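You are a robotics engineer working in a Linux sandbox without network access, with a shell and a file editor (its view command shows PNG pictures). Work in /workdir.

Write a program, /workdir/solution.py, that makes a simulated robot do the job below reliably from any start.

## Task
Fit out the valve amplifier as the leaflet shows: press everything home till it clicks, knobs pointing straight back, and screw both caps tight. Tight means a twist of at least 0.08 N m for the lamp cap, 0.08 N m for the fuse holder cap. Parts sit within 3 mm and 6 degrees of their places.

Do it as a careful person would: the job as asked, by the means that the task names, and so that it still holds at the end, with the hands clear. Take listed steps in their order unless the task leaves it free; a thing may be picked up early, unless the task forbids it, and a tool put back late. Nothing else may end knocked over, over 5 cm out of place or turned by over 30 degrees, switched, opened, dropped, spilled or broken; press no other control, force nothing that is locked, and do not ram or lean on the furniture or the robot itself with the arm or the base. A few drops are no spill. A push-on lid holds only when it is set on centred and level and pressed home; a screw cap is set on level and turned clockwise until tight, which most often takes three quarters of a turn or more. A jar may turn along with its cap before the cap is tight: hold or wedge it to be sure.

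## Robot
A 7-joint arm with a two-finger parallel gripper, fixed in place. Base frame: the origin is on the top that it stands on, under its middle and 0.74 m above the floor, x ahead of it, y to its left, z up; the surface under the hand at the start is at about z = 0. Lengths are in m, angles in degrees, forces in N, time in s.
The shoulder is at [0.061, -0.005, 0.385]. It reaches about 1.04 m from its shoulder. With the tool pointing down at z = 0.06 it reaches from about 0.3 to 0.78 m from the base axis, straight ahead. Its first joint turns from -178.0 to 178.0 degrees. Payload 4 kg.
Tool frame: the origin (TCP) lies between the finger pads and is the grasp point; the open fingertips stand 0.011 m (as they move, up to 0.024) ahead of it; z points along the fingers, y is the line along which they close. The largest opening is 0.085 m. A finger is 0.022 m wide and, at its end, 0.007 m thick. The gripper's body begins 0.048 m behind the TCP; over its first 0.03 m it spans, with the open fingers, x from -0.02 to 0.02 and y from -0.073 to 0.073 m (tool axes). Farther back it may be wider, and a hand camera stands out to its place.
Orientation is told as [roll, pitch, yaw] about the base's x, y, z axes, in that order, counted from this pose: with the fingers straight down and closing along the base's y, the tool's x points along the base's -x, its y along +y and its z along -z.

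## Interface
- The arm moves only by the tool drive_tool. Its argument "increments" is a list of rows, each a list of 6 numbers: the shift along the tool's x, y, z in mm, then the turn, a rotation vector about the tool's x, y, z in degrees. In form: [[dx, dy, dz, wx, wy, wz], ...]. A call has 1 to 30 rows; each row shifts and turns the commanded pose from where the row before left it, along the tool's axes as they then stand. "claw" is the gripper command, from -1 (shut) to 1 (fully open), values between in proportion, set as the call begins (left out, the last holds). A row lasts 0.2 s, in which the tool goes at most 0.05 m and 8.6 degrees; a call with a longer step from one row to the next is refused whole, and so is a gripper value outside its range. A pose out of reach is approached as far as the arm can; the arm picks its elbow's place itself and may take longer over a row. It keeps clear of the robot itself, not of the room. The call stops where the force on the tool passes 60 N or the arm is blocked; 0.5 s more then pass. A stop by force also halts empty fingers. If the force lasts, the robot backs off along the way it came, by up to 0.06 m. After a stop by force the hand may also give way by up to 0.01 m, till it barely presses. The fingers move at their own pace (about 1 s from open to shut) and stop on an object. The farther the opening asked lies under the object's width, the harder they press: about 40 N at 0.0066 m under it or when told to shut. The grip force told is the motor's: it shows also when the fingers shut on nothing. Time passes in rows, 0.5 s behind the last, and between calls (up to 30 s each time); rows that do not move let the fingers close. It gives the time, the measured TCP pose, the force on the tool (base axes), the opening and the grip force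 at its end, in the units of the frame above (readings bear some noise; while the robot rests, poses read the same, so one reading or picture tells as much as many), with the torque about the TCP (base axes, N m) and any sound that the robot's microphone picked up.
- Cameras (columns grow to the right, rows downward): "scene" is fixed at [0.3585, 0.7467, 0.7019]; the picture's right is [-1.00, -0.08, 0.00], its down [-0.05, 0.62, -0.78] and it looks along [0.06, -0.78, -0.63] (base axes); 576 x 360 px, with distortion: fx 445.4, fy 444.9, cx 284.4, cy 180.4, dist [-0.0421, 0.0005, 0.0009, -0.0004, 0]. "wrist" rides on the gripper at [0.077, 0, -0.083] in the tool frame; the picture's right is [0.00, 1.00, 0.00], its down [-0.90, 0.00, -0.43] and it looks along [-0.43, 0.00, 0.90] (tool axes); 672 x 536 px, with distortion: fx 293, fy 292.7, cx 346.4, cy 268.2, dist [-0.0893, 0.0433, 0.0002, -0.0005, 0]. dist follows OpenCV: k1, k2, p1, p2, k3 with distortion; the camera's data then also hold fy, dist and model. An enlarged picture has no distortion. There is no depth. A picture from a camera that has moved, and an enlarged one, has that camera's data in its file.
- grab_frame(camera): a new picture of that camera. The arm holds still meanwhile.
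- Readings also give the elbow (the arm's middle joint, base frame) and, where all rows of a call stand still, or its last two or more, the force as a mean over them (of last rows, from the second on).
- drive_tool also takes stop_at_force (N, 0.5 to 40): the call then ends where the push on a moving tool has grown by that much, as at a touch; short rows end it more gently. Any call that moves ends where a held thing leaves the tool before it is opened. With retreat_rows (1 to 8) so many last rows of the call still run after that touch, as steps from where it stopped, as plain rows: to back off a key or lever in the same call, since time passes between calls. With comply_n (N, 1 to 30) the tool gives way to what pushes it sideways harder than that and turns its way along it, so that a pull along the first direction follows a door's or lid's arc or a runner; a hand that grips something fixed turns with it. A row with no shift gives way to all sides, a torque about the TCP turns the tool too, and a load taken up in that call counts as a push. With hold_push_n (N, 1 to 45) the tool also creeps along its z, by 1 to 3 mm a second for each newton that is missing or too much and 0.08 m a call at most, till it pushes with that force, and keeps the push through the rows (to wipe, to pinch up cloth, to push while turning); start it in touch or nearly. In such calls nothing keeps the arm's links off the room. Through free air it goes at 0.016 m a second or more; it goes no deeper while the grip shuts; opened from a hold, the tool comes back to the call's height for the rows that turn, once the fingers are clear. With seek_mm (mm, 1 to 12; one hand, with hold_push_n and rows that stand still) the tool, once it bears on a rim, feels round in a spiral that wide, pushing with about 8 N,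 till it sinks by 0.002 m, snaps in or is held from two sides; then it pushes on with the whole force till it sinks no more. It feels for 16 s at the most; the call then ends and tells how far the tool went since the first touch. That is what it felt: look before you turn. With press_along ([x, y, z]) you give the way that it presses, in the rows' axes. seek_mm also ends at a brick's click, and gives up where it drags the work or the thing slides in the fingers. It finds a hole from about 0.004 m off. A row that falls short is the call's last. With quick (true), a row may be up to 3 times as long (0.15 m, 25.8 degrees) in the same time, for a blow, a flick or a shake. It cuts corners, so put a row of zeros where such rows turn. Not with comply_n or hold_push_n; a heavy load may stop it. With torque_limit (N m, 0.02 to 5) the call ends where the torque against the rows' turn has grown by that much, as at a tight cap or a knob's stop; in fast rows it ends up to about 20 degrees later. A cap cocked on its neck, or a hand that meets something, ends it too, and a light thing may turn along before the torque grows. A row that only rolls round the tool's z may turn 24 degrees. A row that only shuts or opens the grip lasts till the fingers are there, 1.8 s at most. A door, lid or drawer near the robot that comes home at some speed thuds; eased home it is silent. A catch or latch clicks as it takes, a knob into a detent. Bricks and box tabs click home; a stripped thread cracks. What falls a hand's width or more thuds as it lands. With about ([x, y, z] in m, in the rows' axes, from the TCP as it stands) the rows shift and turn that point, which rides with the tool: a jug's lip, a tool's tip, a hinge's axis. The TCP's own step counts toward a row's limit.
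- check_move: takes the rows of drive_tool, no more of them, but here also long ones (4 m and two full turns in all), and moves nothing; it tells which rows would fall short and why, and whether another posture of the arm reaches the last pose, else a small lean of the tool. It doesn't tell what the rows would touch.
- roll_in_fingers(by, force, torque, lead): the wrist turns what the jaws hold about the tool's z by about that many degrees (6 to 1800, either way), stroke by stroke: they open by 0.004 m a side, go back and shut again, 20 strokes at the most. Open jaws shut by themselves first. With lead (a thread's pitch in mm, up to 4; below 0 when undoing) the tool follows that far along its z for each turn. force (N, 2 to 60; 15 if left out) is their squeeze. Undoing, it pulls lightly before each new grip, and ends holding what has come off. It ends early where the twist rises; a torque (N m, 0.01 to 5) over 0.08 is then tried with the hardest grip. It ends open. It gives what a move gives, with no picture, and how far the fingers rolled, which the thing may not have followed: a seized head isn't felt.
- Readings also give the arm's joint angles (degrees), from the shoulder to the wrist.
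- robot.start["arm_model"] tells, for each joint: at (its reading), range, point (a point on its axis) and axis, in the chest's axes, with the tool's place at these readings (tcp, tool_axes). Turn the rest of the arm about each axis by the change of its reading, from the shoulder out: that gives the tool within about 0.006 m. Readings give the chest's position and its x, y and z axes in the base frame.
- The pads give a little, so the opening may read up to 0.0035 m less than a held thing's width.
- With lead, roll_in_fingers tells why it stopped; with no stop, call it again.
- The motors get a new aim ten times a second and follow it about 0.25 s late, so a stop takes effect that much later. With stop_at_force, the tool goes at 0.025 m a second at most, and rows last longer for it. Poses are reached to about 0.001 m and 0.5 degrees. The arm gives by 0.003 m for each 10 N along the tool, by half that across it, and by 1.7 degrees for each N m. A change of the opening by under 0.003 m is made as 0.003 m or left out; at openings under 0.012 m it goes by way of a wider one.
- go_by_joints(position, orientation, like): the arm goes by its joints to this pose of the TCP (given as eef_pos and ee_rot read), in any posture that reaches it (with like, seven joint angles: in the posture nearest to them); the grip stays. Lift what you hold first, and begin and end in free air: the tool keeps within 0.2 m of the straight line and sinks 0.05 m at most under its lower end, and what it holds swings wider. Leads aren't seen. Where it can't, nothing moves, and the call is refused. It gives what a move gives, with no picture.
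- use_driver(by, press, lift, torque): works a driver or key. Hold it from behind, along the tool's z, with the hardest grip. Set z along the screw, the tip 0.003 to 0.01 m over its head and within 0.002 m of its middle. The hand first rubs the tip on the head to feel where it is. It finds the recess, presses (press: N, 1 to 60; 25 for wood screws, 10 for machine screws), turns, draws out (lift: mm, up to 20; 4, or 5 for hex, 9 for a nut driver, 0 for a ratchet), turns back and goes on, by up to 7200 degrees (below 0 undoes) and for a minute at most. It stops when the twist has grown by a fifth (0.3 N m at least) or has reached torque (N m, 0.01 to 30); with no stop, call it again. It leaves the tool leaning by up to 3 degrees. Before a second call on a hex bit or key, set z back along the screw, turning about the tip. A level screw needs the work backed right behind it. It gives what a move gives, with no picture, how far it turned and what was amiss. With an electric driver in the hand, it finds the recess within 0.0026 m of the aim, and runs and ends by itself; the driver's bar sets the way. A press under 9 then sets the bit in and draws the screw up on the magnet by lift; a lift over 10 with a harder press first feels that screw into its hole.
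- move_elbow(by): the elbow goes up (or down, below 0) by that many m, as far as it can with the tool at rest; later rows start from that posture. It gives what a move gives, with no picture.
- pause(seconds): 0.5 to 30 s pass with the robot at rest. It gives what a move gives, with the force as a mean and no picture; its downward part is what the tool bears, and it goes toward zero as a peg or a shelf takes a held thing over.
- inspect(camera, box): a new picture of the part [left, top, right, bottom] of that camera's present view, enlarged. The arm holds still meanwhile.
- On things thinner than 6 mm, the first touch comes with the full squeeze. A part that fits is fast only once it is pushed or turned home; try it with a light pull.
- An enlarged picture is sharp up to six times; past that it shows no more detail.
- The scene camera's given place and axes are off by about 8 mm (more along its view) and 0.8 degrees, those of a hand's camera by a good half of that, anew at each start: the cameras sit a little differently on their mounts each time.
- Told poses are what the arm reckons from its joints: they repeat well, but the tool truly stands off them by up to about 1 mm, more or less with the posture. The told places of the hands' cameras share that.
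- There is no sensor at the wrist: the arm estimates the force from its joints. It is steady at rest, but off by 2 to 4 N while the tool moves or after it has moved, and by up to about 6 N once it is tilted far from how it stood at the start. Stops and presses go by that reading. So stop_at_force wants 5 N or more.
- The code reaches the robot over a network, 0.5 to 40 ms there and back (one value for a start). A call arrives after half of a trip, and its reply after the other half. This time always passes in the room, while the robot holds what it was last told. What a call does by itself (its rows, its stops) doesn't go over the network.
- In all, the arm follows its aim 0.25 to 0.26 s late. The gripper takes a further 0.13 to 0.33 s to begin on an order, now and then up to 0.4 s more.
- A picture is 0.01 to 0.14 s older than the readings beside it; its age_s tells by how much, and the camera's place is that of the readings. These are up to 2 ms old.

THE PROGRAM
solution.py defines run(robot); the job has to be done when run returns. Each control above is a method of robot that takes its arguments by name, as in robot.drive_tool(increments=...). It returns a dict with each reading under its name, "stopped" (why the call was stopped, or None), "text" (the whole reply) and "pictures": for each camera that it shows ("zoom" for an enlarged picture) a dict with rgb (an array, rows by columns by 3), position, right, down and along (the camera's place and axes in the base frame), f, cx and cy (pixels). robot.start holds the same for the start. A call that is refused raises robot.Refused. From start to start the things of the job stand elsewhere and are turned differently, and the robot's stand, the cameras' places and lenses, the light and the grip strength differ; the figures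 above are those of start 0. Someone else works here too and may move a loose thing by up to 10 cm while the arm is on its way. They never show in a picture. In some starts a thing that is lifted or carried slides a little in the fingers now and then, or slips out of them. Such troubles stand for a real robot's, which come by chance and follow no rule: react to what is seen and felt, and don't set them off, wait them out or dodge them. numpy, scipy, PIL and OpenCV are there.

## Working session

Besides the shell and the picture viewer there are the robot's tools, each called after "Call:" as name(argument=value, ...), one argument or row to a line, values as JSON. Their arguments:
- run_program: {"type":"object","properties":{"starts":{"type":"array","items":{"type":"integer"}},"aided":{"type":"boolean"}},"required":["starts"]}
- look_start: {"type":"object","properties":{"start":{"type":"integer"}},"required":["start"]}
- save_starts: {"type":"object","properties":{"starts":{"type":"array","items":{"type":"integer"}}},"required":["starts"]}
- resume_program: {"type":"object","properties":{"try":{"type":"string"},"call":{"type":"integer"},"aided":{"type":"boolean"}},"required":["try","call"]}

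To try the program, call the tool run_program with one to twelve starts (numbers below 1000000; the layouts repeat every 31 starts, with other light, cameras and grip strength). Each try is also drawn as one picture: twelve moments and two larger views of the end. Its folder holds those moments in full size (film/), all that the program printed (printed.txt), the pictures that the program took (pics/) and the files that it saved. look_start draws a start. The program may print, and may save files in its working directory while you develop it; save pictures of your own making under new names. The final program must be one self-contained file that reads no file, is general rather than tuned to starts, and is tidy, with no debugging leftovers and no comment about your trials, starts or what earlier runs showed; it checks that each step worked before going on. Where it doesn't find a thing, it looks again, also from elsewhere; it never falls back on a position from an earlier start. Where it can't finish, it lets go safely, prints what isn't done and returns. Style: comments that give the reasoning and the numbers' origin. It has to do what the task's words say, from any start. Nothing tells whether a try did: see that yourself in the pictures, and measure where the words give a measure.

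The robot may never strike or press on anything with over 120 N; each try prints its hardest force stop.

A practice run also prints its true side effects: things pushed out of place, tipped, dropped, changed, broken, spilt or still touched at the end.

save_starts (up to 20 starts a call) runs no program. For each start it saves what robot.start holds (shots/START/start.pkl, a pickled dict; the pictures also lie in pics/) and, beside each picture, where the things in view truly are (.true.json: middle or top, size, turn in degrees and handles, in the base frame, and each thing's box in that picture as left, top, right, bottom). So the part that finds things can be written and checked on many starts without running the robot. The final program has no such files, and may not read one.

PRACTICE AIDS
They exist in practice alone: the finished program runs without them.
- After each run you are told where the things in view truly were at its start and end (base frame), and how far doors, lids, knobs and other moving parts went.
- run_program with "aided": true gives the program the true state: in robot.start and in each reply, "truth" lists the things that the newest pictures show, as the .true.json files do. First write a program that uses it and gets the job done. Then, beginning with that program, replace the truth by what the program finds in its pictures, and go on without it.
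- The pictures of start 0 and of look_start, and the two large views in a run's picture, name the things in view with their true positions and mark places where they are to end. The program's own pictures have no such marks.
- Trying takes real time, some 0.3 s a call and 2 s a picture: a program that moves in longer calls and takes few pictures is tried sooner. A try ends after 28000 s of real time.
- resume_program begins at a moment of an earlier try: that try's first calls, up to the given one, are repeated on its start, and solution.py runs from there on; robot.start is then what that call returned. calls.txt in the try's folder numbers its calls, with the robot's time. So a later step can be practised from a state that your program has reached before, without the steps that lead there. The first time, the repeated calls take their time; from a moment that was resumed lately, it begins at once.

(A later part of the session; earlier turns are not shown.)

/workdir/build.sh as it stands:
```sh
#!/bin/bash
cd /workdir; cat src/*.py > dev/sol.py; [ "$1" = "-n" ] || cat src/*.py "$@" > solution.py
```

```bash
cd /workdir; for s in 28 13; do tail -n 22 runs/025_start$s/ev.txt | cut -c1-200; done; grep -n "hold_" runs/025_start28/log.txt | cut -c1-220; grep -n "hold_" runs/025_start13/log.txt | cut -c1-220
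```

```text
24 t38 calib (-2.5 0.8 10.1) [-0.13 -0.5  -0.07] chassis (279.3 210.4 0.8) -90.1 s0.82
40 t58 located rack (269.4 521.9 0.7) -90.1
40 t58 study (280.1 530.4) missing {'knob': 6, 'fuse': 1, 'bulb': 1, 'fuse cap': 1, 'lamp cap': 1, 'preamp valve': 1, 'shield': 3}
57 t79 located tray (278.6 -113.7 0.9) -90.2
57 t79 study (278.5 -109.6) missing {'bulb': 1, 'preamp valve': 1, 'shield': 1}
69 t111 examine shield (368 -52 23) LY-137/90 81/85 ok T(-0.6 1.4 1.3)/90
83 t146 examine preamp valve (225 417 11) LY166/89 75/85 ok T(-0.6 0.5 0.2)/90
99 t179 examine bulb (293 -229 6) LY-179/87 73/85 ok 
99 t179 DRAG shield (368 -52 23) LY-137/90 (np.float64(0.0), '(22.0 20.4 0.0)')
103 t186  glance shield 86/89 d (-0.4 0.1 -0.2) a0.3 z22.9  T(-1.0 1.6 1.2)/90 
110 t195  glance shield 11/0 d (9.1 1.8 -0.0) a5.9 z22.9   FAIL
121 t214  glance3 shield 8/0 d (-6.0 8.0 -1.1) a13.2 z22.9   FAIL
121 t214 TR the shield is not where it should be
121 t214 DRAG preamp valve (225 417 11) LY166/89 (np.float64(inf), '(-29.1 7.5 0.0)')
121 t214 DRAG bulb (293 -229 6) LY-179/87 (np.float64(7.253625127669606), '(-30.0 -0.3 -0.0)')
126 t222  glance bulb 93/95 d (-0.3 -0.4 -0.0) a0.3 z5.5   
133 t231  glance bulb 91/93 d (5.5 0.1 -0.1) a0.5 z5.4   
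70 t116 examine shield (371 -95 21) LY125/89 79/90 ok T(1.5 -0.8 -0.6)/89
82 t139 examine shield (362 -211 21) LY66/90 79/89 ok T(1.6 -1.0 -0.0)/90
93 t163 examine preamp valve (246 368 9) LY1/89 72/92 ok T(1.8 -0.8 -1.1)/90
106 t196 examine lamp cap (205 -71 18) LY-52/89 79/87 ok 
106 t196 DRAG shield (371 -95 21) LY125/89 (np.float64(0.0), '(17.2 -24.6 0.0)')
112 t211  glance shield 77/96 d (-0.5 0.3 -0.1) a0.1 z20.7  T(1.0 -0.5 -0.7)/89 
119 t220  glance shield 9/0 d (-0.9 4.4 0.0) a1.6 z20.7   FAIL
131 t244  glance3 shield 8/0 d (1.1 5.7 1.1) a8.8 z20.7   FAIL
131 t244 TR the shield is not where it should be
131 t244 DRAG shield (362 -211 21) LY66/90 (np.float64(0.0), '(-12.0 -27.5 0.0)')
135 t248  glance shield 82/93 d (-0.1 0.2 -0.0) a0.1 z22.1  T(1.5 -0.9 -0.1)/90 
142 t257  glance shield 30/60 d (-1.5 -3.2 -0.0) a0.8 z22.1  T(-7.5 -20.4 -0.1)/90 FAIL
153 t279  glance3 shield 37/64 d (-0.9 -0.9 -0.6) a0.6 z22.1  T(-7.5 -20.4 -0.1)/90 FAIL
153 t279 TR the shield is not where it should be
153 t279 DRAG preamp valve (246 368 9) LY1/89 (np.float64(2.3760184765697985), '(-30.0 -0.3 0.0)')
157 t286  glance preamp valve 77/88 d (-0.2 1.0 -0.0) a1.0 z9.6  T(1.6 -0.3 -1.1)/90 
164 t295  glance preamp valve 82/91 d (6.0 0.3 0.0) a0.3 z9.6  T(1.6 -0.3 0.0)/90 
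164 t295 DRAG lamp cap (205 -71 18) LY-52/89 (np.float64(2.4480428788464845), '(18.7 -23.5 -0.0)')
168 t303  glance lamp cap 92/93 d (-0.8 -0.6 -0.0) a1.2 z18.4   
175 t312  glance lamp cap 15/0 d (-2.2 5.3 0.1) a1.5 z18.4   FAIL
185 t327  glance3 lamp cap 16/1 d (-3.8 8.5 -0.2) a3.9 z18.4   FAIL
185 t327 TR the lamp cap is not where it should be
117:107 drive incre=6 hold_=6.0 t 191.3 [375.7, -47.3, 55.1] [0, 0, -137] F [0.0, 1.3, 5.6] Tz -0.01 w 18.0 1 q [-9, 46, 0, 131, -1, 4, 52]  
118:108 drive incre=8 hold_=6.0 stop_=15 t 193.5 [397.1, -26.3, 53.1] [0, 0, -138] F [0.8, 1.2, 0.1] Tz 0.24 w 16.8 0 q [-4, 46, 1, 128, -3, 6, 50]  
146:130 drive incre=6 hold_=6.0 t 227.3 [289.0, -227.7, 31.7] [7, 0, -179] F [-0.4, 1.0, 5.7] Tz 0.04 w 6.0 0 q [-27, 52, 17, 135, 41, -12, -2]  
147:131 drive incre=8 hold_=6.0 stop_=15 t 229.5 [262.2, -228.4, 31.4] [7, 0, -179] F [2.5, 0.6, 5.8] Tz 0.16 w 6.5 2 q [-27, 53, 22, 139, 40, -19, 2]  
127:116 drive incre=6 hold_=6.0 t 216.6 [375.0, -102.5, 56.3] [0, 0, 125] F [-0.9, 1.6, 4.9] Tz 0.13 w 16.8 1 q [-18, 46, 0, 128, -1, 6, -36]  
128:117 drive incre=8 hold_=6.0 stop_=15 t 218.8 [391.0, -126.6, 54.4] [0, 0, 125] F [-0.7, 1.5, 1.6] Tz 0.0 w 16.8 0 q [-21, 46, 0, 124, 0, 9, -34]  
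155:139 drive incre=6 hold_=6.0 t 253.4 [358.2, -218.9, 57.6] [0, 0, 66] F [-1.0, -0.5, 5.2] Tz 0.12 w 16.8 1 q [-33, 46, 4, 122, -13, 12, -65]  
156:140 drive incre=8 hold_=6.0 stop_=15 t 255.6 [345.8, -244.8, 55.9] [0, 0, 66] F [0.6, 4.6, 5.8] Tz 0.05 w 17.1 2 q [-38, 47, 4, 120, -12, 13, -62]  
182:161 drive incre=6 hold_=6.0 t 291.4 [253.7, 372.7, 41.8] [7, 0, 180] F [-0.1, -0.6, 6.5] Tz 0.1 w 12.0 1 q [54, 54, -16, 104, 31, 33, -92]  
183:162 drive incre=8 hold_=6.0 stop_=15 t 293.6 [225.0, 373.3, 40.8] [7, 0, 180] F [2.1, 1.6, 5.3] Tz 0.02 w 12.0 1 q [58, 54, -15, 107, 30, 30, -96]  
196:172 drive incre=6 hold_=6.0 t 308.2 [213.1, -78.1, 50.5] [7, -15, 126] F [0.0, 1.1, 6.0] Tz 0.23 w 14.7 0 q [-30, 50, -2, 142, 17, 5, -43]  
197:173 drive incre=8 hold_=6.0 stop_=15 t 310.4 [232.8, -101.3, 41.6] [7, -15, 126] F [0.6, 1.8, 0.0] Tz 0.07 w 14.7 0 q [-33, 51, -3, 136, 18, 10, -41]  
```

```bash
cd /workdir; ./build.sh dev/dev.py; python3 -c "import solution"
```

```text
(no output)
```

Call:
run_program(
  starts=[7,12,28,15,16,18,19,20],
  aided=true,
)

```text
start 7: the program ran to its end; ended at 1276 s after 789 calls; force stops 0; side effects: none; picture: runs/026_start7/film.png
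truly, at the start (base frame, m): amplifier chassis middle [0.288, 0.216, 0.057], turned -89.0 degrees; preamp valve middle [0.192, 0.599, 0.011], turned 164.0 degrees; valve shield middle [0.392, 0.0, 0.014], turned 68.0 degrees; preamp valve middle [0.238, 0.522, 0.041], turned -90.0 degrees; valve shield middle [0.372, -0.124, 0.022], turned 95.0 degrees; preamp valve middle [0.238, 0.462, 0.041], turned -90.0 degrees; valve shield middle [0.384, -0.204, 0.021], turned 18.0 degrees; power valve middle [0.3, 0.582, 0.05], turned -90.0 degrees; power valve middle [0.3, 0.522, 0.05], turned -90.0 degrees; rectifier valve middle [0.3, 0.462, 0.055], turned -90.0 degrees; amplifier knob middle [0.298, -0.047, 0.017], turned -70.0 degrees; amplifier knob middle [0.298, -0.109, 0.017], turned -125.0 degrees; amplifier knob middle [0.298, -0.171, 0.017], turned -40.0 degrees; amplifier knob middle [0.255, -0.059, 0.017], turned -100.0 degrees; amplifier knob middle [0.255, -0.121, 0.017], turned -60.0 degrees; amplifier knob middle [0.255, -0.183, 0.017], turned -145.0 degrees
truly, at the end (base frame, m): amplifier chassis middle [0.289, 0.216, 0.057], turned -89.0 degrees; preamp valve middle [0.286, 0.256, 0.081], turned 32.0 degrees; valve shield middle [0.286, 0.256, 0.083], turned 62.0 degrees; valve shield middle [0.285, 0.311, 0.083], turned 122.0 degrees; valve shield middle [0.284, 0.366, 0.083], turned 105.0 degrees; power valve middle [0.288, 0.129, 0.094], turned -119.0 degrees; power valve middle [0.287, 0.191, 0.094], turned -119.0 degrees; rectifier valve middle [0.289, 0.065, 0.099], turned -105.0 degrees; amplifier knob middle [0.222, 0.15, 0.064], turned -89.0 degrees; amplifier knob middle [0.22, 0.238, 0.064], turned -91.0 degrees; amplifier knob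 middle [0.221, 0.194, 0.064], turned -89.0 degrees; amplifier knob middle [0.219, 0.282, 0.064], turned -89.0 degrees; amplifier knob middle [0.218, 0.37, 0.064], turned -90.0 degrees; amplifier knob middle [0.219, 0.326, 0.064], turned -88.0 degrees; lamp cap middle [0.222, 0.1, 0.073], turned -44.0 degrees; fuse holder cap middle [0.223, 0.053, 0.079], turned -44.0 degrees
done 19 t1276 cpu72 calls 789 rss 495 0 troubles

start 12: the program ran to its end; ended at 1270 s after 805 calls; force stops 0; side effects: none; picture: runs/026_start12/film.png
truly, at the start (base frame, m): amplifier chassis middle [0.274, 0.158, 0.057], turned -91.0 degrees; preamp valve middle [0.189, 0.439, 0.01], turned 158.0 degrees; valve shield middle [0.364, -0.092, 0.022], turned 156.0 degrees; preamp valve middle [0.157, 0.476, 0.01], turned 100.0 degrees; valve shield middle [0.348, -0.165, 0.039], turned -90.0 degrees; preamp valve middle [0.238, 0.412, 0.041], turned -90.0 degrees; valve shield middle [0.511, -0.29, 0.014], turned 157.0 degrees; power valve middle [0.3, 0.532, 0.05], turned -90.0 degrees; power valve middle [0.3, 0.472, 0.05], turned -90.0 degrees; rectifier valve middle [0.3, 0.412, 0.055], turned -90.0 degrees; amplifier knob middle [0.298, -0.097, 0.017], turned -70.0 degrees; amplifier knob middle [0.298, -0.159, 0.017], turned -125.0 degrees; amplifier knob middle [0.298, -0.221, 0.017], turned -40.0 degrees; amplifier knob middle [0.255, -0.109, 0.017], turned -100.0 degrees; amplifier knob middle [0.255, -0.171, 0.017], turned -60.0 degrees; amplifier knob middle [0.255, -0.233, 0.017], turned -145.0 degrees
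truly, at the end (base frame, m): amplifier chassis middle [0.274, 0.158, 0.057], turned -91.0 degrees; valve shield middle [0.274, 0.253, 0.083], turned 15.0 degrees; valve shield middle [0.275, 0.308, 0.083], turned -31.0 degrees; valve shield middle [0.273, 0.198, 0.083], turned -148.0 degrees; power valve middle [0.272, 0.133, 0.094], turned -121.0 degrees; power valve middle [0.271, 0.071, 0.094], turned -106.0 degrees; rectifier valve middle [0.269, 0.008, 0.099], turned -166.0 degrees; amplifier knob middle [0.205, 0.094, 0.064], turned -90.0 degrees; amplifier knob middle [0.207, 0.182, 0.064], turned -90.0 degrees; amplifier knob middle [0.208, 0.226, 0.064], turned -91.0 degrees; amplifier knob middle [0.206, 0.138, 0.064], turned -90.0 degrees; amplifier knob middle [0.209, 0.314, 0.064], turned -92.0 degrees; amplifier knob middle [0.208, 0.27, 0.064], turned -90.0 degrees; lamp cap middle [0.205, 0.045, 0.073], turned -46.0 degrees; fuse holder cap middle [0.204, -0.002, 0.079], turned -46.0 degrees; amplifier leaflet middle [0.523, 0.058, 0.133], turned -96.0 degrees
done 19 t1270 cpu79 calls 805 rss 480 2 troubles 282:the bulb is not where it should be | 663:the shield has shifted

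start 28: the program ran to its end; ended at 1246 s after 804 calls; force stops 0; side effects: none; picture: runs/026_start28/film.png
truly, at the start (base frame, m): amplifier chassis middle [0.28, 0.21, 0.057], turned -90.0 degrees; preamp valve middle [0.238, 0.582, 0.041], turned -90.0 degrees; valve shield middle [0.369, -0.054, 0.022], turned 150.0 degrees; preamp valve middle [0.238, 0.522, 0.041], turned -90.0 degrees; valve shield middle [0.348, -0.115, 0.039], turned -90.0 degrees; preamp valve middle [0.226, 0.417, 0.011], turned 166.0 degrees; valve shield middle [0.348, -0.18, 0.039], turned -90.0 degrees; power valve middle [0.3, 0.582, 0.05], turned -90.0 degrees; power valve middle [0.3, 0.522, 0.05], turned -90.0 degrees; rectifier valve middle [0.3, 0.462, 0.055], turned -90.0 degrees; amplifier knob middle [0.298, -0.047, 0.017], turned -70.0 degrees; amplifier knob middle [0.298, -0.109, 0.017], turned -125.0 degrees; amplifier knob middle [0.298, -0.171, 0.017], turned -40.0 degrees; amplifier knob middle [0.255, -0.059, 0.017], turned -100.0 degrees; amplifier knob middle [0.255, -0.121, 0.017], turned -60.0 degrees; amplifier knob middle [0.255, -0.183, 0.017], turned -145.0 degrees
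truly, at the end (base frame, m): amplifier chassis middle [0.28, 0.21, 0.057], turned -90.0 degrees; valve shield middle [0.278, 0.25, 0.083], turned 0.0 degrees; valve shield middle [0.278, 0.305, 0.083], turned 1.0 degrees; valve shield middle [0.278, 0.36, 0.083], turned -31.0 degrees; power valve middle [0.278, 0.185, 0.094], turned -105.0 degrees; power valve middle [0.278, 0.123, 0.094], turned -105.0 degrees; rectifier valve middle [0.278, 0.06, 0.099], turned -165.0 degrees; amplifier knob middle [0.212, 0.233, 0.064], turned -86.0 degrees; amplifier knob middle [0.212, 0.365, 0.064], turned -89.0 degrees; amplifier knob middle [0.212, 0.277, 0.064], turned -89.0 degrees; amplifier knob middle [0.212, 0.189, 0.064], turned -91.0 degrees; amplifier knob middle [0.212, 0.321, 0.064], turned -89.0 degrees; amplifier knob middle [0.212, 0.145, 0.064], turned -92.0 degrees; lamp cap middle [0.212, 0.095, 0.073], turned -45.0 degrees; fuse holder cap middle [0.212, 0.048, 0.079], turned -45.0 degrees; knob board middle [0.28, -0.115, 0.01], turned -90.0 degrees
done 19 t1246 cpu76 calls 804 rss 500 1 troubles 283:the fingers cannot get at the bulb

start 15: the program ran to its end; ended at 1054 s after 700 calls; force stops 0; side effects: none; picture: runs/026_start15/film.png
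truly, at the start (base frame, m): amplifier chassis middle [0.283, 0.224, 0.057], turned -89.0 degrees; preamp valve middle [0.238, 0.594, 0.041], turned -90.0 degrees; valve shield middle [0.367, -0.023, 0.022], turned 44.0 degrees; preamp valve middle [0.238, 0.534, 0.041], turned -90.0 degrees; valve shield middle [0.348, -0.115, 0.039], turned -90.0 degrees; preamp valve middle [0.239, 0.474, 0.041], turned -90.0 degrees; valve shield middle [0.348, -0.18, 0.039], turned -90.0 degrees; power valve middle [0.3, 0.595, 0.05], turned -90.0 degrees; power valve middle [0.3, 0.535, 0.05], turned -90.0 degrees; rectifier valve middle [0.301, 0.475, 0.055], turned -90.0 degrees; amplifier knob middle [0.298, -0.047, 0.017], turned -70.0 degrees; amplifier knob middle [0.298, -0.109, 0.017], turned -125.0 degrees; amplifier knob middle [0.298, -0.171, 0.017], turned -40.0 degrees; amplifier knob middle [0.255, -0.059, 0.017], turned -100.0 degrees; amplifier knob middle [0.255, -0.121, 0.017], turned -60.0 degrees; amplifier knob middle [0.255, -0.183, 0.017], turned -145.0 degrees
truly, at the end (base frame, m): amplifier chassis middle [0.283, 0.224, 0.057], turned -89.0 degrees; valve shield middle [0.281, 0.264, 0.083], turned -44.0 degrees; preamp valve middle [0.281, 0.264, 0.081], turned -87.0 degrees; valve shield middle [0.279, 0.374, 0.083], turned 16.0 degrees; valve shield middle [0.28, 0.319, 0.083], turned 20.0 degrees; power valve middle [0.282, 0.137, 0.094], turned -104.0 degrees; power valve middle [0.281, 0.199, 0.094], turned -149.0 degrees; rectifier valve middle [0.283, 0.074, 0.099], turned -104.0 degrees; amplifier knob middle [0.216, 0.158, 0.064], turned -89.0 degrees; amplifier knob middle [0.215, 0.246, 0.064], turned -90.0 degrees; amplifier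 knob middle [0.214, 0.29, 0.064], turned -90.0 degrees; amplifier knob middle [0.215, 0.202, 0.064], turned -89.0 degrees; amplifier knob middle [0.213, 0.378, 0.064], turned -88.0 degrees; amplifier knob middle [0.214, 0.334, 0.064], turned -88.0 degrees; lamp cap middle [0.217, 0.108, 0.073], turned -44.0 degrees; fuse holder cap middle [0.217, 0.061, 0.079], turned -44.0 degrees
done 19 t1054 cpu55 calls 700 rss 501 0 troubles

start 16: the program ran to its end; ended at 906 s after 602 calls; force stops 0; side effects: none; picture: runs/026_start16/film.png
truly, at the start (base frame, m): amplifier chassis middle [0.28, 0.21, 0.057], turned -90.0 degrees; preamp valve middle [0.249, 0.591, 0.041], turned -94.0 degrees; valve shield middle [0.386, -0.024, 0.02], turned 6.0 degrees; preamp valve middle [0.245, 0.531, 0.041], turned -94.0 degrees; valve shield middle [0.348, -0.115, 0.039], turned -90.0 degrees; preamp valve middle [0.204, 0.418, 0.011], turned -4.0 degrees; valve shield middle [0.348, -0.18, 0.039], turned -90.0 degrees; power valve middle [0.311, 0.586, 0.05], turned -94.0 degrees; power valve middle [0.306, 0.526, 0.05], turned -94.0 degrees; rectifier valve middle [0.302, 0.467, 0.055], turned -94.0 degrees; amplifier knob middle [0.298, -0.047, 0.017], turned -70.0 degrees; amplifier knob middle [0.298, -0.109, 0.017], turned -125.0 degrees; amplifier knob middle [0.298, -0.171, 0.017], turned -40.0 degrees; amplifier knob middle [0.255, -0.059, 0.017], turned -100.0 degrees; amplifier knob middle [0.255, -0.121, 0.017], turned -60.0 degrees; amplifier knob middle [0.255, -0.183, 0.017], turned -145.0 degrees
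truly, at the end (base frame, m): amplifier chassis middle [0.28, 0.21, 0.057], turned -90.0 degrees; preamp valve middle [0.249, 0.591, 0.041], turned -94.0 degrees; valve shield middle [0.386, -0.028, 0.02], turned -48.0 degrees; preamp valve middle [0.245, 0.531, 0.041], turned -94.0 degrees; valve shield middle [0.348, -0.115, 0.039], turned -90.0 degrees; preamp valve middle [0.204, 0.418, 0.011], turned -4.0 degrees; valve shield middle [0.348, -0.18, 0.039], turned -90.0 degrees; power valve middle [0.311, 0.586, 0.05], turned -94.0 degrees; power valve middle [0.306, 0.526, 0.05], turned -94.0 degrees; rectifier valve middle [0.302, 0.467, 0.055], turned -94.0 degrees; amplifier knob middle [0.212, 0.189, 0.064], turned -90.0 degrees; amplifier knob middle [0.212, 0.365, 0.064], turned -90.0 degrees; amplifier knob middle [0.212, 0.277, 0.064], turned -90.0 degrees; amplifier knob middle [0.212, 0.233, 0.064], turned -88.0 degrees; amplifier knob middle [0.212, 0.321, 0.064], turned -90.0 degrees; amplifier knob middle [0.03, 0.421, 0.01], turned -62.0 degrees
done 5 t906 cpu102 calls 602 rss 482 6 troubles 151:the part slipped out of the fingers | 283:the fingers did not get hold of the knob | 323:the fingers did not get hold of the knob

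start 18: the program ran to its end; ended at 1418 s after 880 calls; force stops 0; side effects: none; picture: runs/026_start18/film.png
truly, at the start (base frame, m): amplifier chassis middle [0.352, -0.043, 0.057], turned -130.0 degrees; preamp valve middle [0.574, 0.251, 0.041], turned -132.0 degrees; valve shield middle [0.273, -0.246, 0.014], turned 47.0 degrees; preamp valve middle [0.534, 0.207, 0.041], turned -132.0 degrees; valve shield middle [0.165, -0.327, 0.039], turned -135.0 degrees; preamp valve middle [0.494, 0.162, 0.041], turned -132.0 degrees; valve shield middle [0.155, -0.389, 0.02], turned -89.0 degrees; power valve middle [0.62, 0.21, 0.05], turned -132.0 degrees; power valve middle [0.58, 0.165, 0.05], turned -132.0 degrees; rectifier valve middle [0.54, 0.121, 0.055], turned -132.0 degrees; amplifier knob middle [0.178, -0.244, 0.017], turned -115.0 degrees; amplifier knob middle [0.134, -0.288, 0.017], turned -170.0 degrees; amplifier knob middle [0.125, -0.35, 0.017], turned -35.0 degrees; amplifier knob middle [0.139, -0.222, 0.017], turned -145.0 degrees; amplifier knob middle [0.095, -0.266, 0.017], turned -105.0 degrees; amplifier knob middle [0.051, -0.31, 0.017], turned 170.0 degrees
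truly, at the end (base frame, m): amplifier chassis middle [0.352, -0.043, 0.057], turned -130.0 degrees; valve shield middle [0.376, -0.011, 0.083], turned -177.0 degrees; valve shield middle [0.447, 0.073, 0.083], turned -100.0 degrees; valve shield middle [0.411, 0.031, 0.083], turned 125.0 degrees; power valve middle [0.294, -0.108, 0.094], turned -145.0 degrees; power valve middle [0.334, -0.061, 0.094], turned -161.0 degrees; rectifier valve middle [0.254, -0.157, 0.099], turned 140.0 degrees; amplifier knob middle [0.315, 0.018, 0.064], turned -130.0 degrees; amplifier knob middle [0.371, 0.086, 0.064], turned -129.0 degrees; amplifier knob middle [0.258, -0.049, 0.064], turned -129.0 degrees; amplifier knob middle [0.399, 0.119, 0.064], turned -130.0 degrees; amplifier knob middle [0.343, 0.052, 0.064], turned -131.0 degrees; amplifier knob middle [0.286, -0.015, 0.064], turned -129.0 degrees; lamp cap middle [0.226, -0.087, 0.073], turned -100.0 degrees; fuse holder cap middle [0.196, -0.123, 0.079], turned 59.0 degrees; knob board middle [0.093, -0.259, 0.01], turned -144.0 degrees
done 19 t1418 cpu88 calls 880 rss 500 2 troubles 284:the bulb is not where it should be | 714:the shield is not where it should be

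start 19: the program ran to its end; ended at 1241 s after 785 calls; force stops 0; side effects: none; picture: runs/026_start19/film.png
truly, at the start (base frame, m): amplifier chassis middle [0.318, -0.02, 0.057], turned -134.0 degrees; preamp valve middle [0.532, 0.276, 0.041], turned -129.0 degrees; valve shield middle [0.175, -0.246, 0.039], turned -135.0 degrees; preamp valve middle [0.493, 0.23, 0.041], turned -129.0 degrees; valve shield middle [0.217, -0.395, 0.014], turned -45.0 degrees; preamp valve middle [0.577, 0.112, 0.01], turned 121.0 degrees; valve shield middle [0.083, -0.338, 0.039], turned -135.0 degrees; power valve middle [0.579, 0.236, 0.05], turned -129.0 degrees; power valve middle [0.541, 0.19, 0.05], turned -129.0 degrees; rectifier valve middle [0.503, 0.144, 0.055], turned -129.0 degrees; amplifier knob middle [0.142, -0.209, 0.017], turned -115.0 degrees; amplifier knob middle [0.098, -0.252, 0.017], turned -170.0 degrees; amplifier knob middle [0.054, -0.296, 0.017], turned -85.0 degrees; amplifier knob middle [0.103, -0.187, 0.017], turned -145.0 degrees; amplifier knob middle [0.016, -0.274, 0.017], turned 170.0 degrees; amplifier leaflet middle [0.525, -0.193, 0.133], turned -132.0 degrees
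truly, at the end (base frame, m): amplifier chassis middle [0.318, -0.021, 0.057], turned -134.0 degrees; valve shield middle [0.421, 0.088, 0.083], turned -59.0 degrees; valve shield middle [0.344, 0.009, 0.083], turned -168.0 degrees; preamp valve middle [0.344, 0.011, 0.081], turned -45.0 degrees; valve shield middle [0.383, 0.049, 0.083], turned 47.0 degrees; power valve middle [0.299, -0.037, 0.094], turned -165.0 degrees; power valve middle [0.256, -0.082, 0.094], turned -149.0 degrees; rectifier valve middle [0.212, -0.126, 0.099], turned 151.0 degrees; amplifier knob middle [0.224, -0.02, 0.064], turned -135.0 degrees; amplifier knob middle [0.377, 0.138, 0.064], turned -134.0 degrees; amplifier knob middle [0.347, 0.106, 0.064], turned -134.0 degrees; amplifier knob middle [0.255, 0.012, 0.064], turned -134.0 degrees; amplifier knob middle [0.316, 0.075, 0.064], turned -135.0 degrees; amplifier knob middle [0.285, 0.043, 0.064], turned -134.0 degrees; lamp cap middle [0.189, -0.056, 0.073], turned -74.0 degrees; fuse holder cap middle [0.156, -0.089, 0.079], turned -104.0 degrees
done 19 t1241 cpu67 calls 785 rss 519 0 troubles

start 20: the program ran to its end; ended at 1178 s after 754 calls; force stops 0; side effects: none; picture: runs/026_start20/film.png
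truly, at the start (base frame, m): amplifier chassis middle [0.28, 0.21, 0.057], turned -90.0 degrees; preamp valve middle [0.234, 0.59, 0.041], turned -96.0 degrees; valve shield middle [0.367, -0.032, 0.022], turned -149.0 degrees; preamp valve middle [0.228, 0.53, 0.041], turned -96.0 degrees; valve shield middle [0.348, -0.115, 0.039], turned -90.0 degrees; preamp valve middle [0.175, 0.484, 0.011], turned -77.0 degrees; valve shield middle [0.348, -0.18, 0.039], turned -90.0 degrees; power valve middle [0.296, 0.583, 0.05], turned -96.0 degrees; power valve middle [0.289, 0.523, 0.05], turned -96.0 degrees; rectifier valve middle [0.283, 0.464, 0.055], turned -96.0 degrees; amplifier knob middle [0.298, -0.047, 0.017], turned -70.0 degrees; amplifier knob middle [0.298, -0.109, 0.017], turned -125.0 degrees; amplifier knob middle [0.298, -0.171, 0.017], turned -40.0 degrees; amplifier knob middle [0.255, -0.059, 0.017], turned -100.0 degrees; amplifier knob middle [0.255, -0.121, 0.017], turned -60.0 degrees; amplifier knob middle [0.255, -0.183, 0.017], turned -145.0 degrees
truly, at the end (base frame, m): amplifier chassis middle [0.28, 0.21, 0.057], turned -90.0 degrees; valve shield middle [0.278, 0.25, 0.083], turned 0.0 degrees; valve shield middle [0.278, 0.305, 0.083], turned -15.0 degrees; preamp valve middle [0.278, 0.25, 0.081], turned -45.0 degrees; valve shield middle [0.278, 0.36, 0.083], turned 75.0 degrees; power valve middle [0.278, 0.123, 0.094], turned -120.0 degrees; power valve middle [0.278, 0.184, 0.094], turned -150.0 degrees; rectifier valve middle [0.278, 0.06, 0.099], turned 180.0 degrees; amplifier knob middle [0.212, 0.189, 0.064], turned -90.0 degrees; amplifier knob middle [0.212, 0.277, 0.064], turned -90.0 degrees; amplifier knob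 middle [0.212, 0.233, 0.064], turned -90.0 degrees; amplifier knob middle [0.212, 0.145, 0.064], turned -91.0 degrees; amplifier knob middle [0.212, 0.321, 0.064], turned -90.0 degrees; amplifier knob middle [0.212, 0.365, 0.064], turned -89.0 degrees; lamp cap middle [0.212, 0.095, 0.073], turned -45.0 degrees; fuse holder cap middle [0.212, 0.048, 0.079], turned -45.0 degrees
done 19 t1178 cpu67 calls 754 rss 529 0 troubles
```

```bash
cd /workdir; grep -v "glance \| held\|refit\|trued" runs/026_start16/ev.txt | cut -c1-190 | sed -n 1,120p
```

```text
24 t39 calib (-0.8 -2.7 -5.7) [-0.24  0.08  0.08] chassis (280.4 209.3 -0.3) -90.1 s0.74
40 t58 located rack (276.9 528.1 -0.3) 85.4
40 t58 study (281.1 529.3) missing {'knob': 6, 'fuse': 1, 'bulb': 1, 'fuse cap': 1, 'lamp cap': 1, 'preamp valve': 1, 'shield': 3}
57 t79 located tray (279.8 -116.1 -0.3) -90.2
57 t79 study (279.6 -110.7) missing {'bulb': 1, 'preamp valve': 1, 'shield': 1}
69 t112 examine shield (385 -24 19) LY7/102 69/83 ok T(-0.3 -0.5 -0.1)/102
80 t137 examine preamp valve (204 417 10) LY-4/89 59/89 ok T(0.4 -0.3 -0.7)/90
93 t168 examine bulb (312 -206 13) LY-107/87 75/88 ok 
93 t168 == seat 0 knob
93 t168 PLAN knob (297 -109 16) up0 c1.2 a8 h10 tilt8 -> seat cpu0
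102 t183  grip w20.4/20.0 f40 off (0.5 0.4 -0.3)
114 t199  inserted foot (0.2 -0.1 54.1) clicks 1
117 t201 == seat 1 knob
117 t201 PLAN knob (254 -121 16) up0 c1.3 a15 h10 tilt15 -> seat cpu0
125 t214  grip w20.4/21.0 f40 off (-0.2 -0.5 0.4)
138 t231  inserted foot (0.3 -0.1 54.8) clicks 1
141 t233 == seat 2 knob
141 t233 PLAN knob (254 -183 16) up0 c1.2 a15 h10 tilt15 -> seat cpu0
149 t245  grip w20.7/21.0 f40 off (-0.5 -0.3 0.2)
151 t251 TROUBLE the part slipped out of the fingers
179 t288  glance3 preamp valve 41/69 d (0.6 0.3 0.5) a0.5 z9.9  T(0.4 -0.3 -0.7)/90 FAIL
179 t288 study (215.4 277.9) missing {'knob': 1, 'preamp valve': 1}
189 t307 examine preamp valve (204 417 10) LY-4/89 61/89 ok T(0.4 -0.6 -0.6)/90
201 t333 examine knob (250 303 61) LY-144/180 79/83 ok T(0.1 -0.4 0.3)/180
201 t333 PLAN knob (297 -172 16) up0 c1.3 a0 h10 tilt0 -> seat cpu0
209 t346  grip w20.4/20.0 f40 off (-0.3 -0.0 0.1)
222 t364  inserted foot (-0.3 -0.1 53.3) clicks 1
225 t367 == seat 3 knob
225 t367 PLAN knob (255 -60 16) up0 c1.3 a15 h10 tilt15 -> seat cpu0
234 t380  grip w20.7/21.0 f40 off (-0.7 0.3 0.6)
247 t394  inserted foot (0.1 0.0 54.8) clicks 1
250 t396 == seat 4 knob
250 t396 PLAN knob (298 -47 16) up0 c1.3 a15 h10 tilt15 -> seat cpu0
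258 t407  grip w20.7/21.0 f40 off (-0.2 -0.0 -0.0)
270 t421  inserted foot (-0.1 -0.2 54.9) clicks 1
273 t424 == seat 5 knob
273 t424 PLAN knob (250 303 61) LY-144/180 c10.2 a135 h7 tilt45 -> lay cpu2
283 t443 TROUBLE the fingers did not get hold of the knob
302 t466  glance4 preamp valve 41/82 d (0.4 1.1 -0.1) a0.8 z10.0  T(0.4 -0.6 -0.6)/90 FAIL
302 t466 study (251.3 302.5) missing {'preamp valve': 1}
313 t487 examine preamp valve (204 417 10) LY-5/89 63/89 ok T(0.4 -0.7 -0.9)/90
313 t487 PLAN knob (250 303 61) LY18/178 c10.8 a135 h7 tilt46 -> lay cpu2
323 t508 TROUBLE the fingers did not get hold of the knob
341 t526  glance4 preamp valve 41/81 d (0.6 1.3 -0.2) a1.0 z9.8  T(0.4 -0.7 -0.9)/90 FAIL
341 t526 study (251.6 302.2) missing {'preamp valve': 1}
352 t546 examine preamp valve (204 417 10) LY-5/90 57/88 ok T(0.6 -0.3 -0.8)/90
352 t546 PLAN knob (250 303 61) LY21/178 c11.0 a135 h3 tilt43 -> lay cpu2
362 t567 TROUBLE the fingers did not get hold of the knob
380 t585  glance4 preamp valve 37/83 d (0.5 -0.1 0.4) a0.4 z10.1  T(0.6 -0.3 -0.8)/90 FAIL
380 t585 study (249.8 302.4) missing {'preamp valve': 1}
391 t604 examine preamp valve (204 417 10) LY-5/90 59/88 ok T(0.5 -0.4 -0.9)/90
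391 t604 PLAN knob (249 302 61) LY51/178 c11.3 a135 h-0 tilt44 -> lay cpu2
400 t620 TROUBLE the fingers did not get hold of the knob
419 t636  glance4 preamp valve 38/85 d (0.2 -0.5 0.1) a0.6 z10.0  T(0.5 -0.4 -0.9)/90 FAIL
419 t636 study (249.2 301.2) missing {'preamp valve': 1}
428 t653 examine preamp valve (204 417 10) LY-4/89 60/89 ok T(0.3 -0.5 -0.4)/90
428 t653 PLAN knob (249 300 61) LY65/178 c11.5 a135 h3 tilt46 -> lay cpu2
437 t670 TROUBLE the fingers did not get hold of the knob
456 t695  glance4 preamp valve 41/84 d (0.7 0.5 -0.1) a0.8 z10.0  T(0.3 -0.5 -0.4)/90 FAIL
456 t695 study (247.9 300.6) missing {'preamp valve': 1}
465 t713 examine preamp valve (204 417 10) LY-5/90 62/89 ok T(0.3 -0.5 -0.7)/90
465 t713 PLAN knob (249 301 61) LY92/179 c12.7 a135 h0 tilt45 -> lay cpu2
472 t728  grip w20.7/24.0 f35 off (-0.1 -0.4 -0.0)
493 t765  glance3 knob 69/54 d (-5.2 -1.7 -2.4) a6.1 z9.8 ptr 27.5 T(0.6 -1.1 -0.5)/90 
493 t765 PLAN knob (84 418 9) LY118/92 c6.6 a90 h21 tilt4 -> lay cpu1
501 t780  sound dz0.0 tool0.1
502 t782  grip w20.4/20.0 f40 off (-0.3 0.4 -0.2)
511 t794 PLAN knob (28 419 9) LY30/95 c7.1 a105 h21 tilt13 -> lay cpu1
523 t812  sound dz0.3 tool-0.8
524 t814  grip w21.1/21.0 f40 off (0.8 -0.1 0.6)
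533 t825 PLAN knob (27 420 11) LY31/94 c6.2 a90 h21 tilt4 -> lay cpu1
540 t834  sound dz0.0 tool0.5
541 t835  grip w20.4/20.0 f40 off (0.1 0.0 -0.4)
550 t845 PLAN knob (28 420 11) LY29/95 c6.2 a90 h21 tilt5 -> lay cpu1
557 t853  sound dz0.0 tool0.3
558 t854  grip w20.4/20.0 f40 off (0.0 0.4 -0.2)
567 t864 PLAN knob (28 420 11) LY32/96 c6.2 a90 h21 tilt6 -> lay cpu1
574 t872  sound dz0.0 tool0.5
575 t873  grip w20.4/20.0 f40 off (-0.0 -0.0 -0.6)
584 t883 PLAN knob (28 419 11) LY30/97 c6.2 a90 h21 tilt7 -> lay cpu2
591 t892  sound dz0.0 tool0.0
592 t893  grip w20.4/20.0 f40 off (-0.6 -0.2 -0.1)
601 t903 GAVE UP gave up on the knob
```

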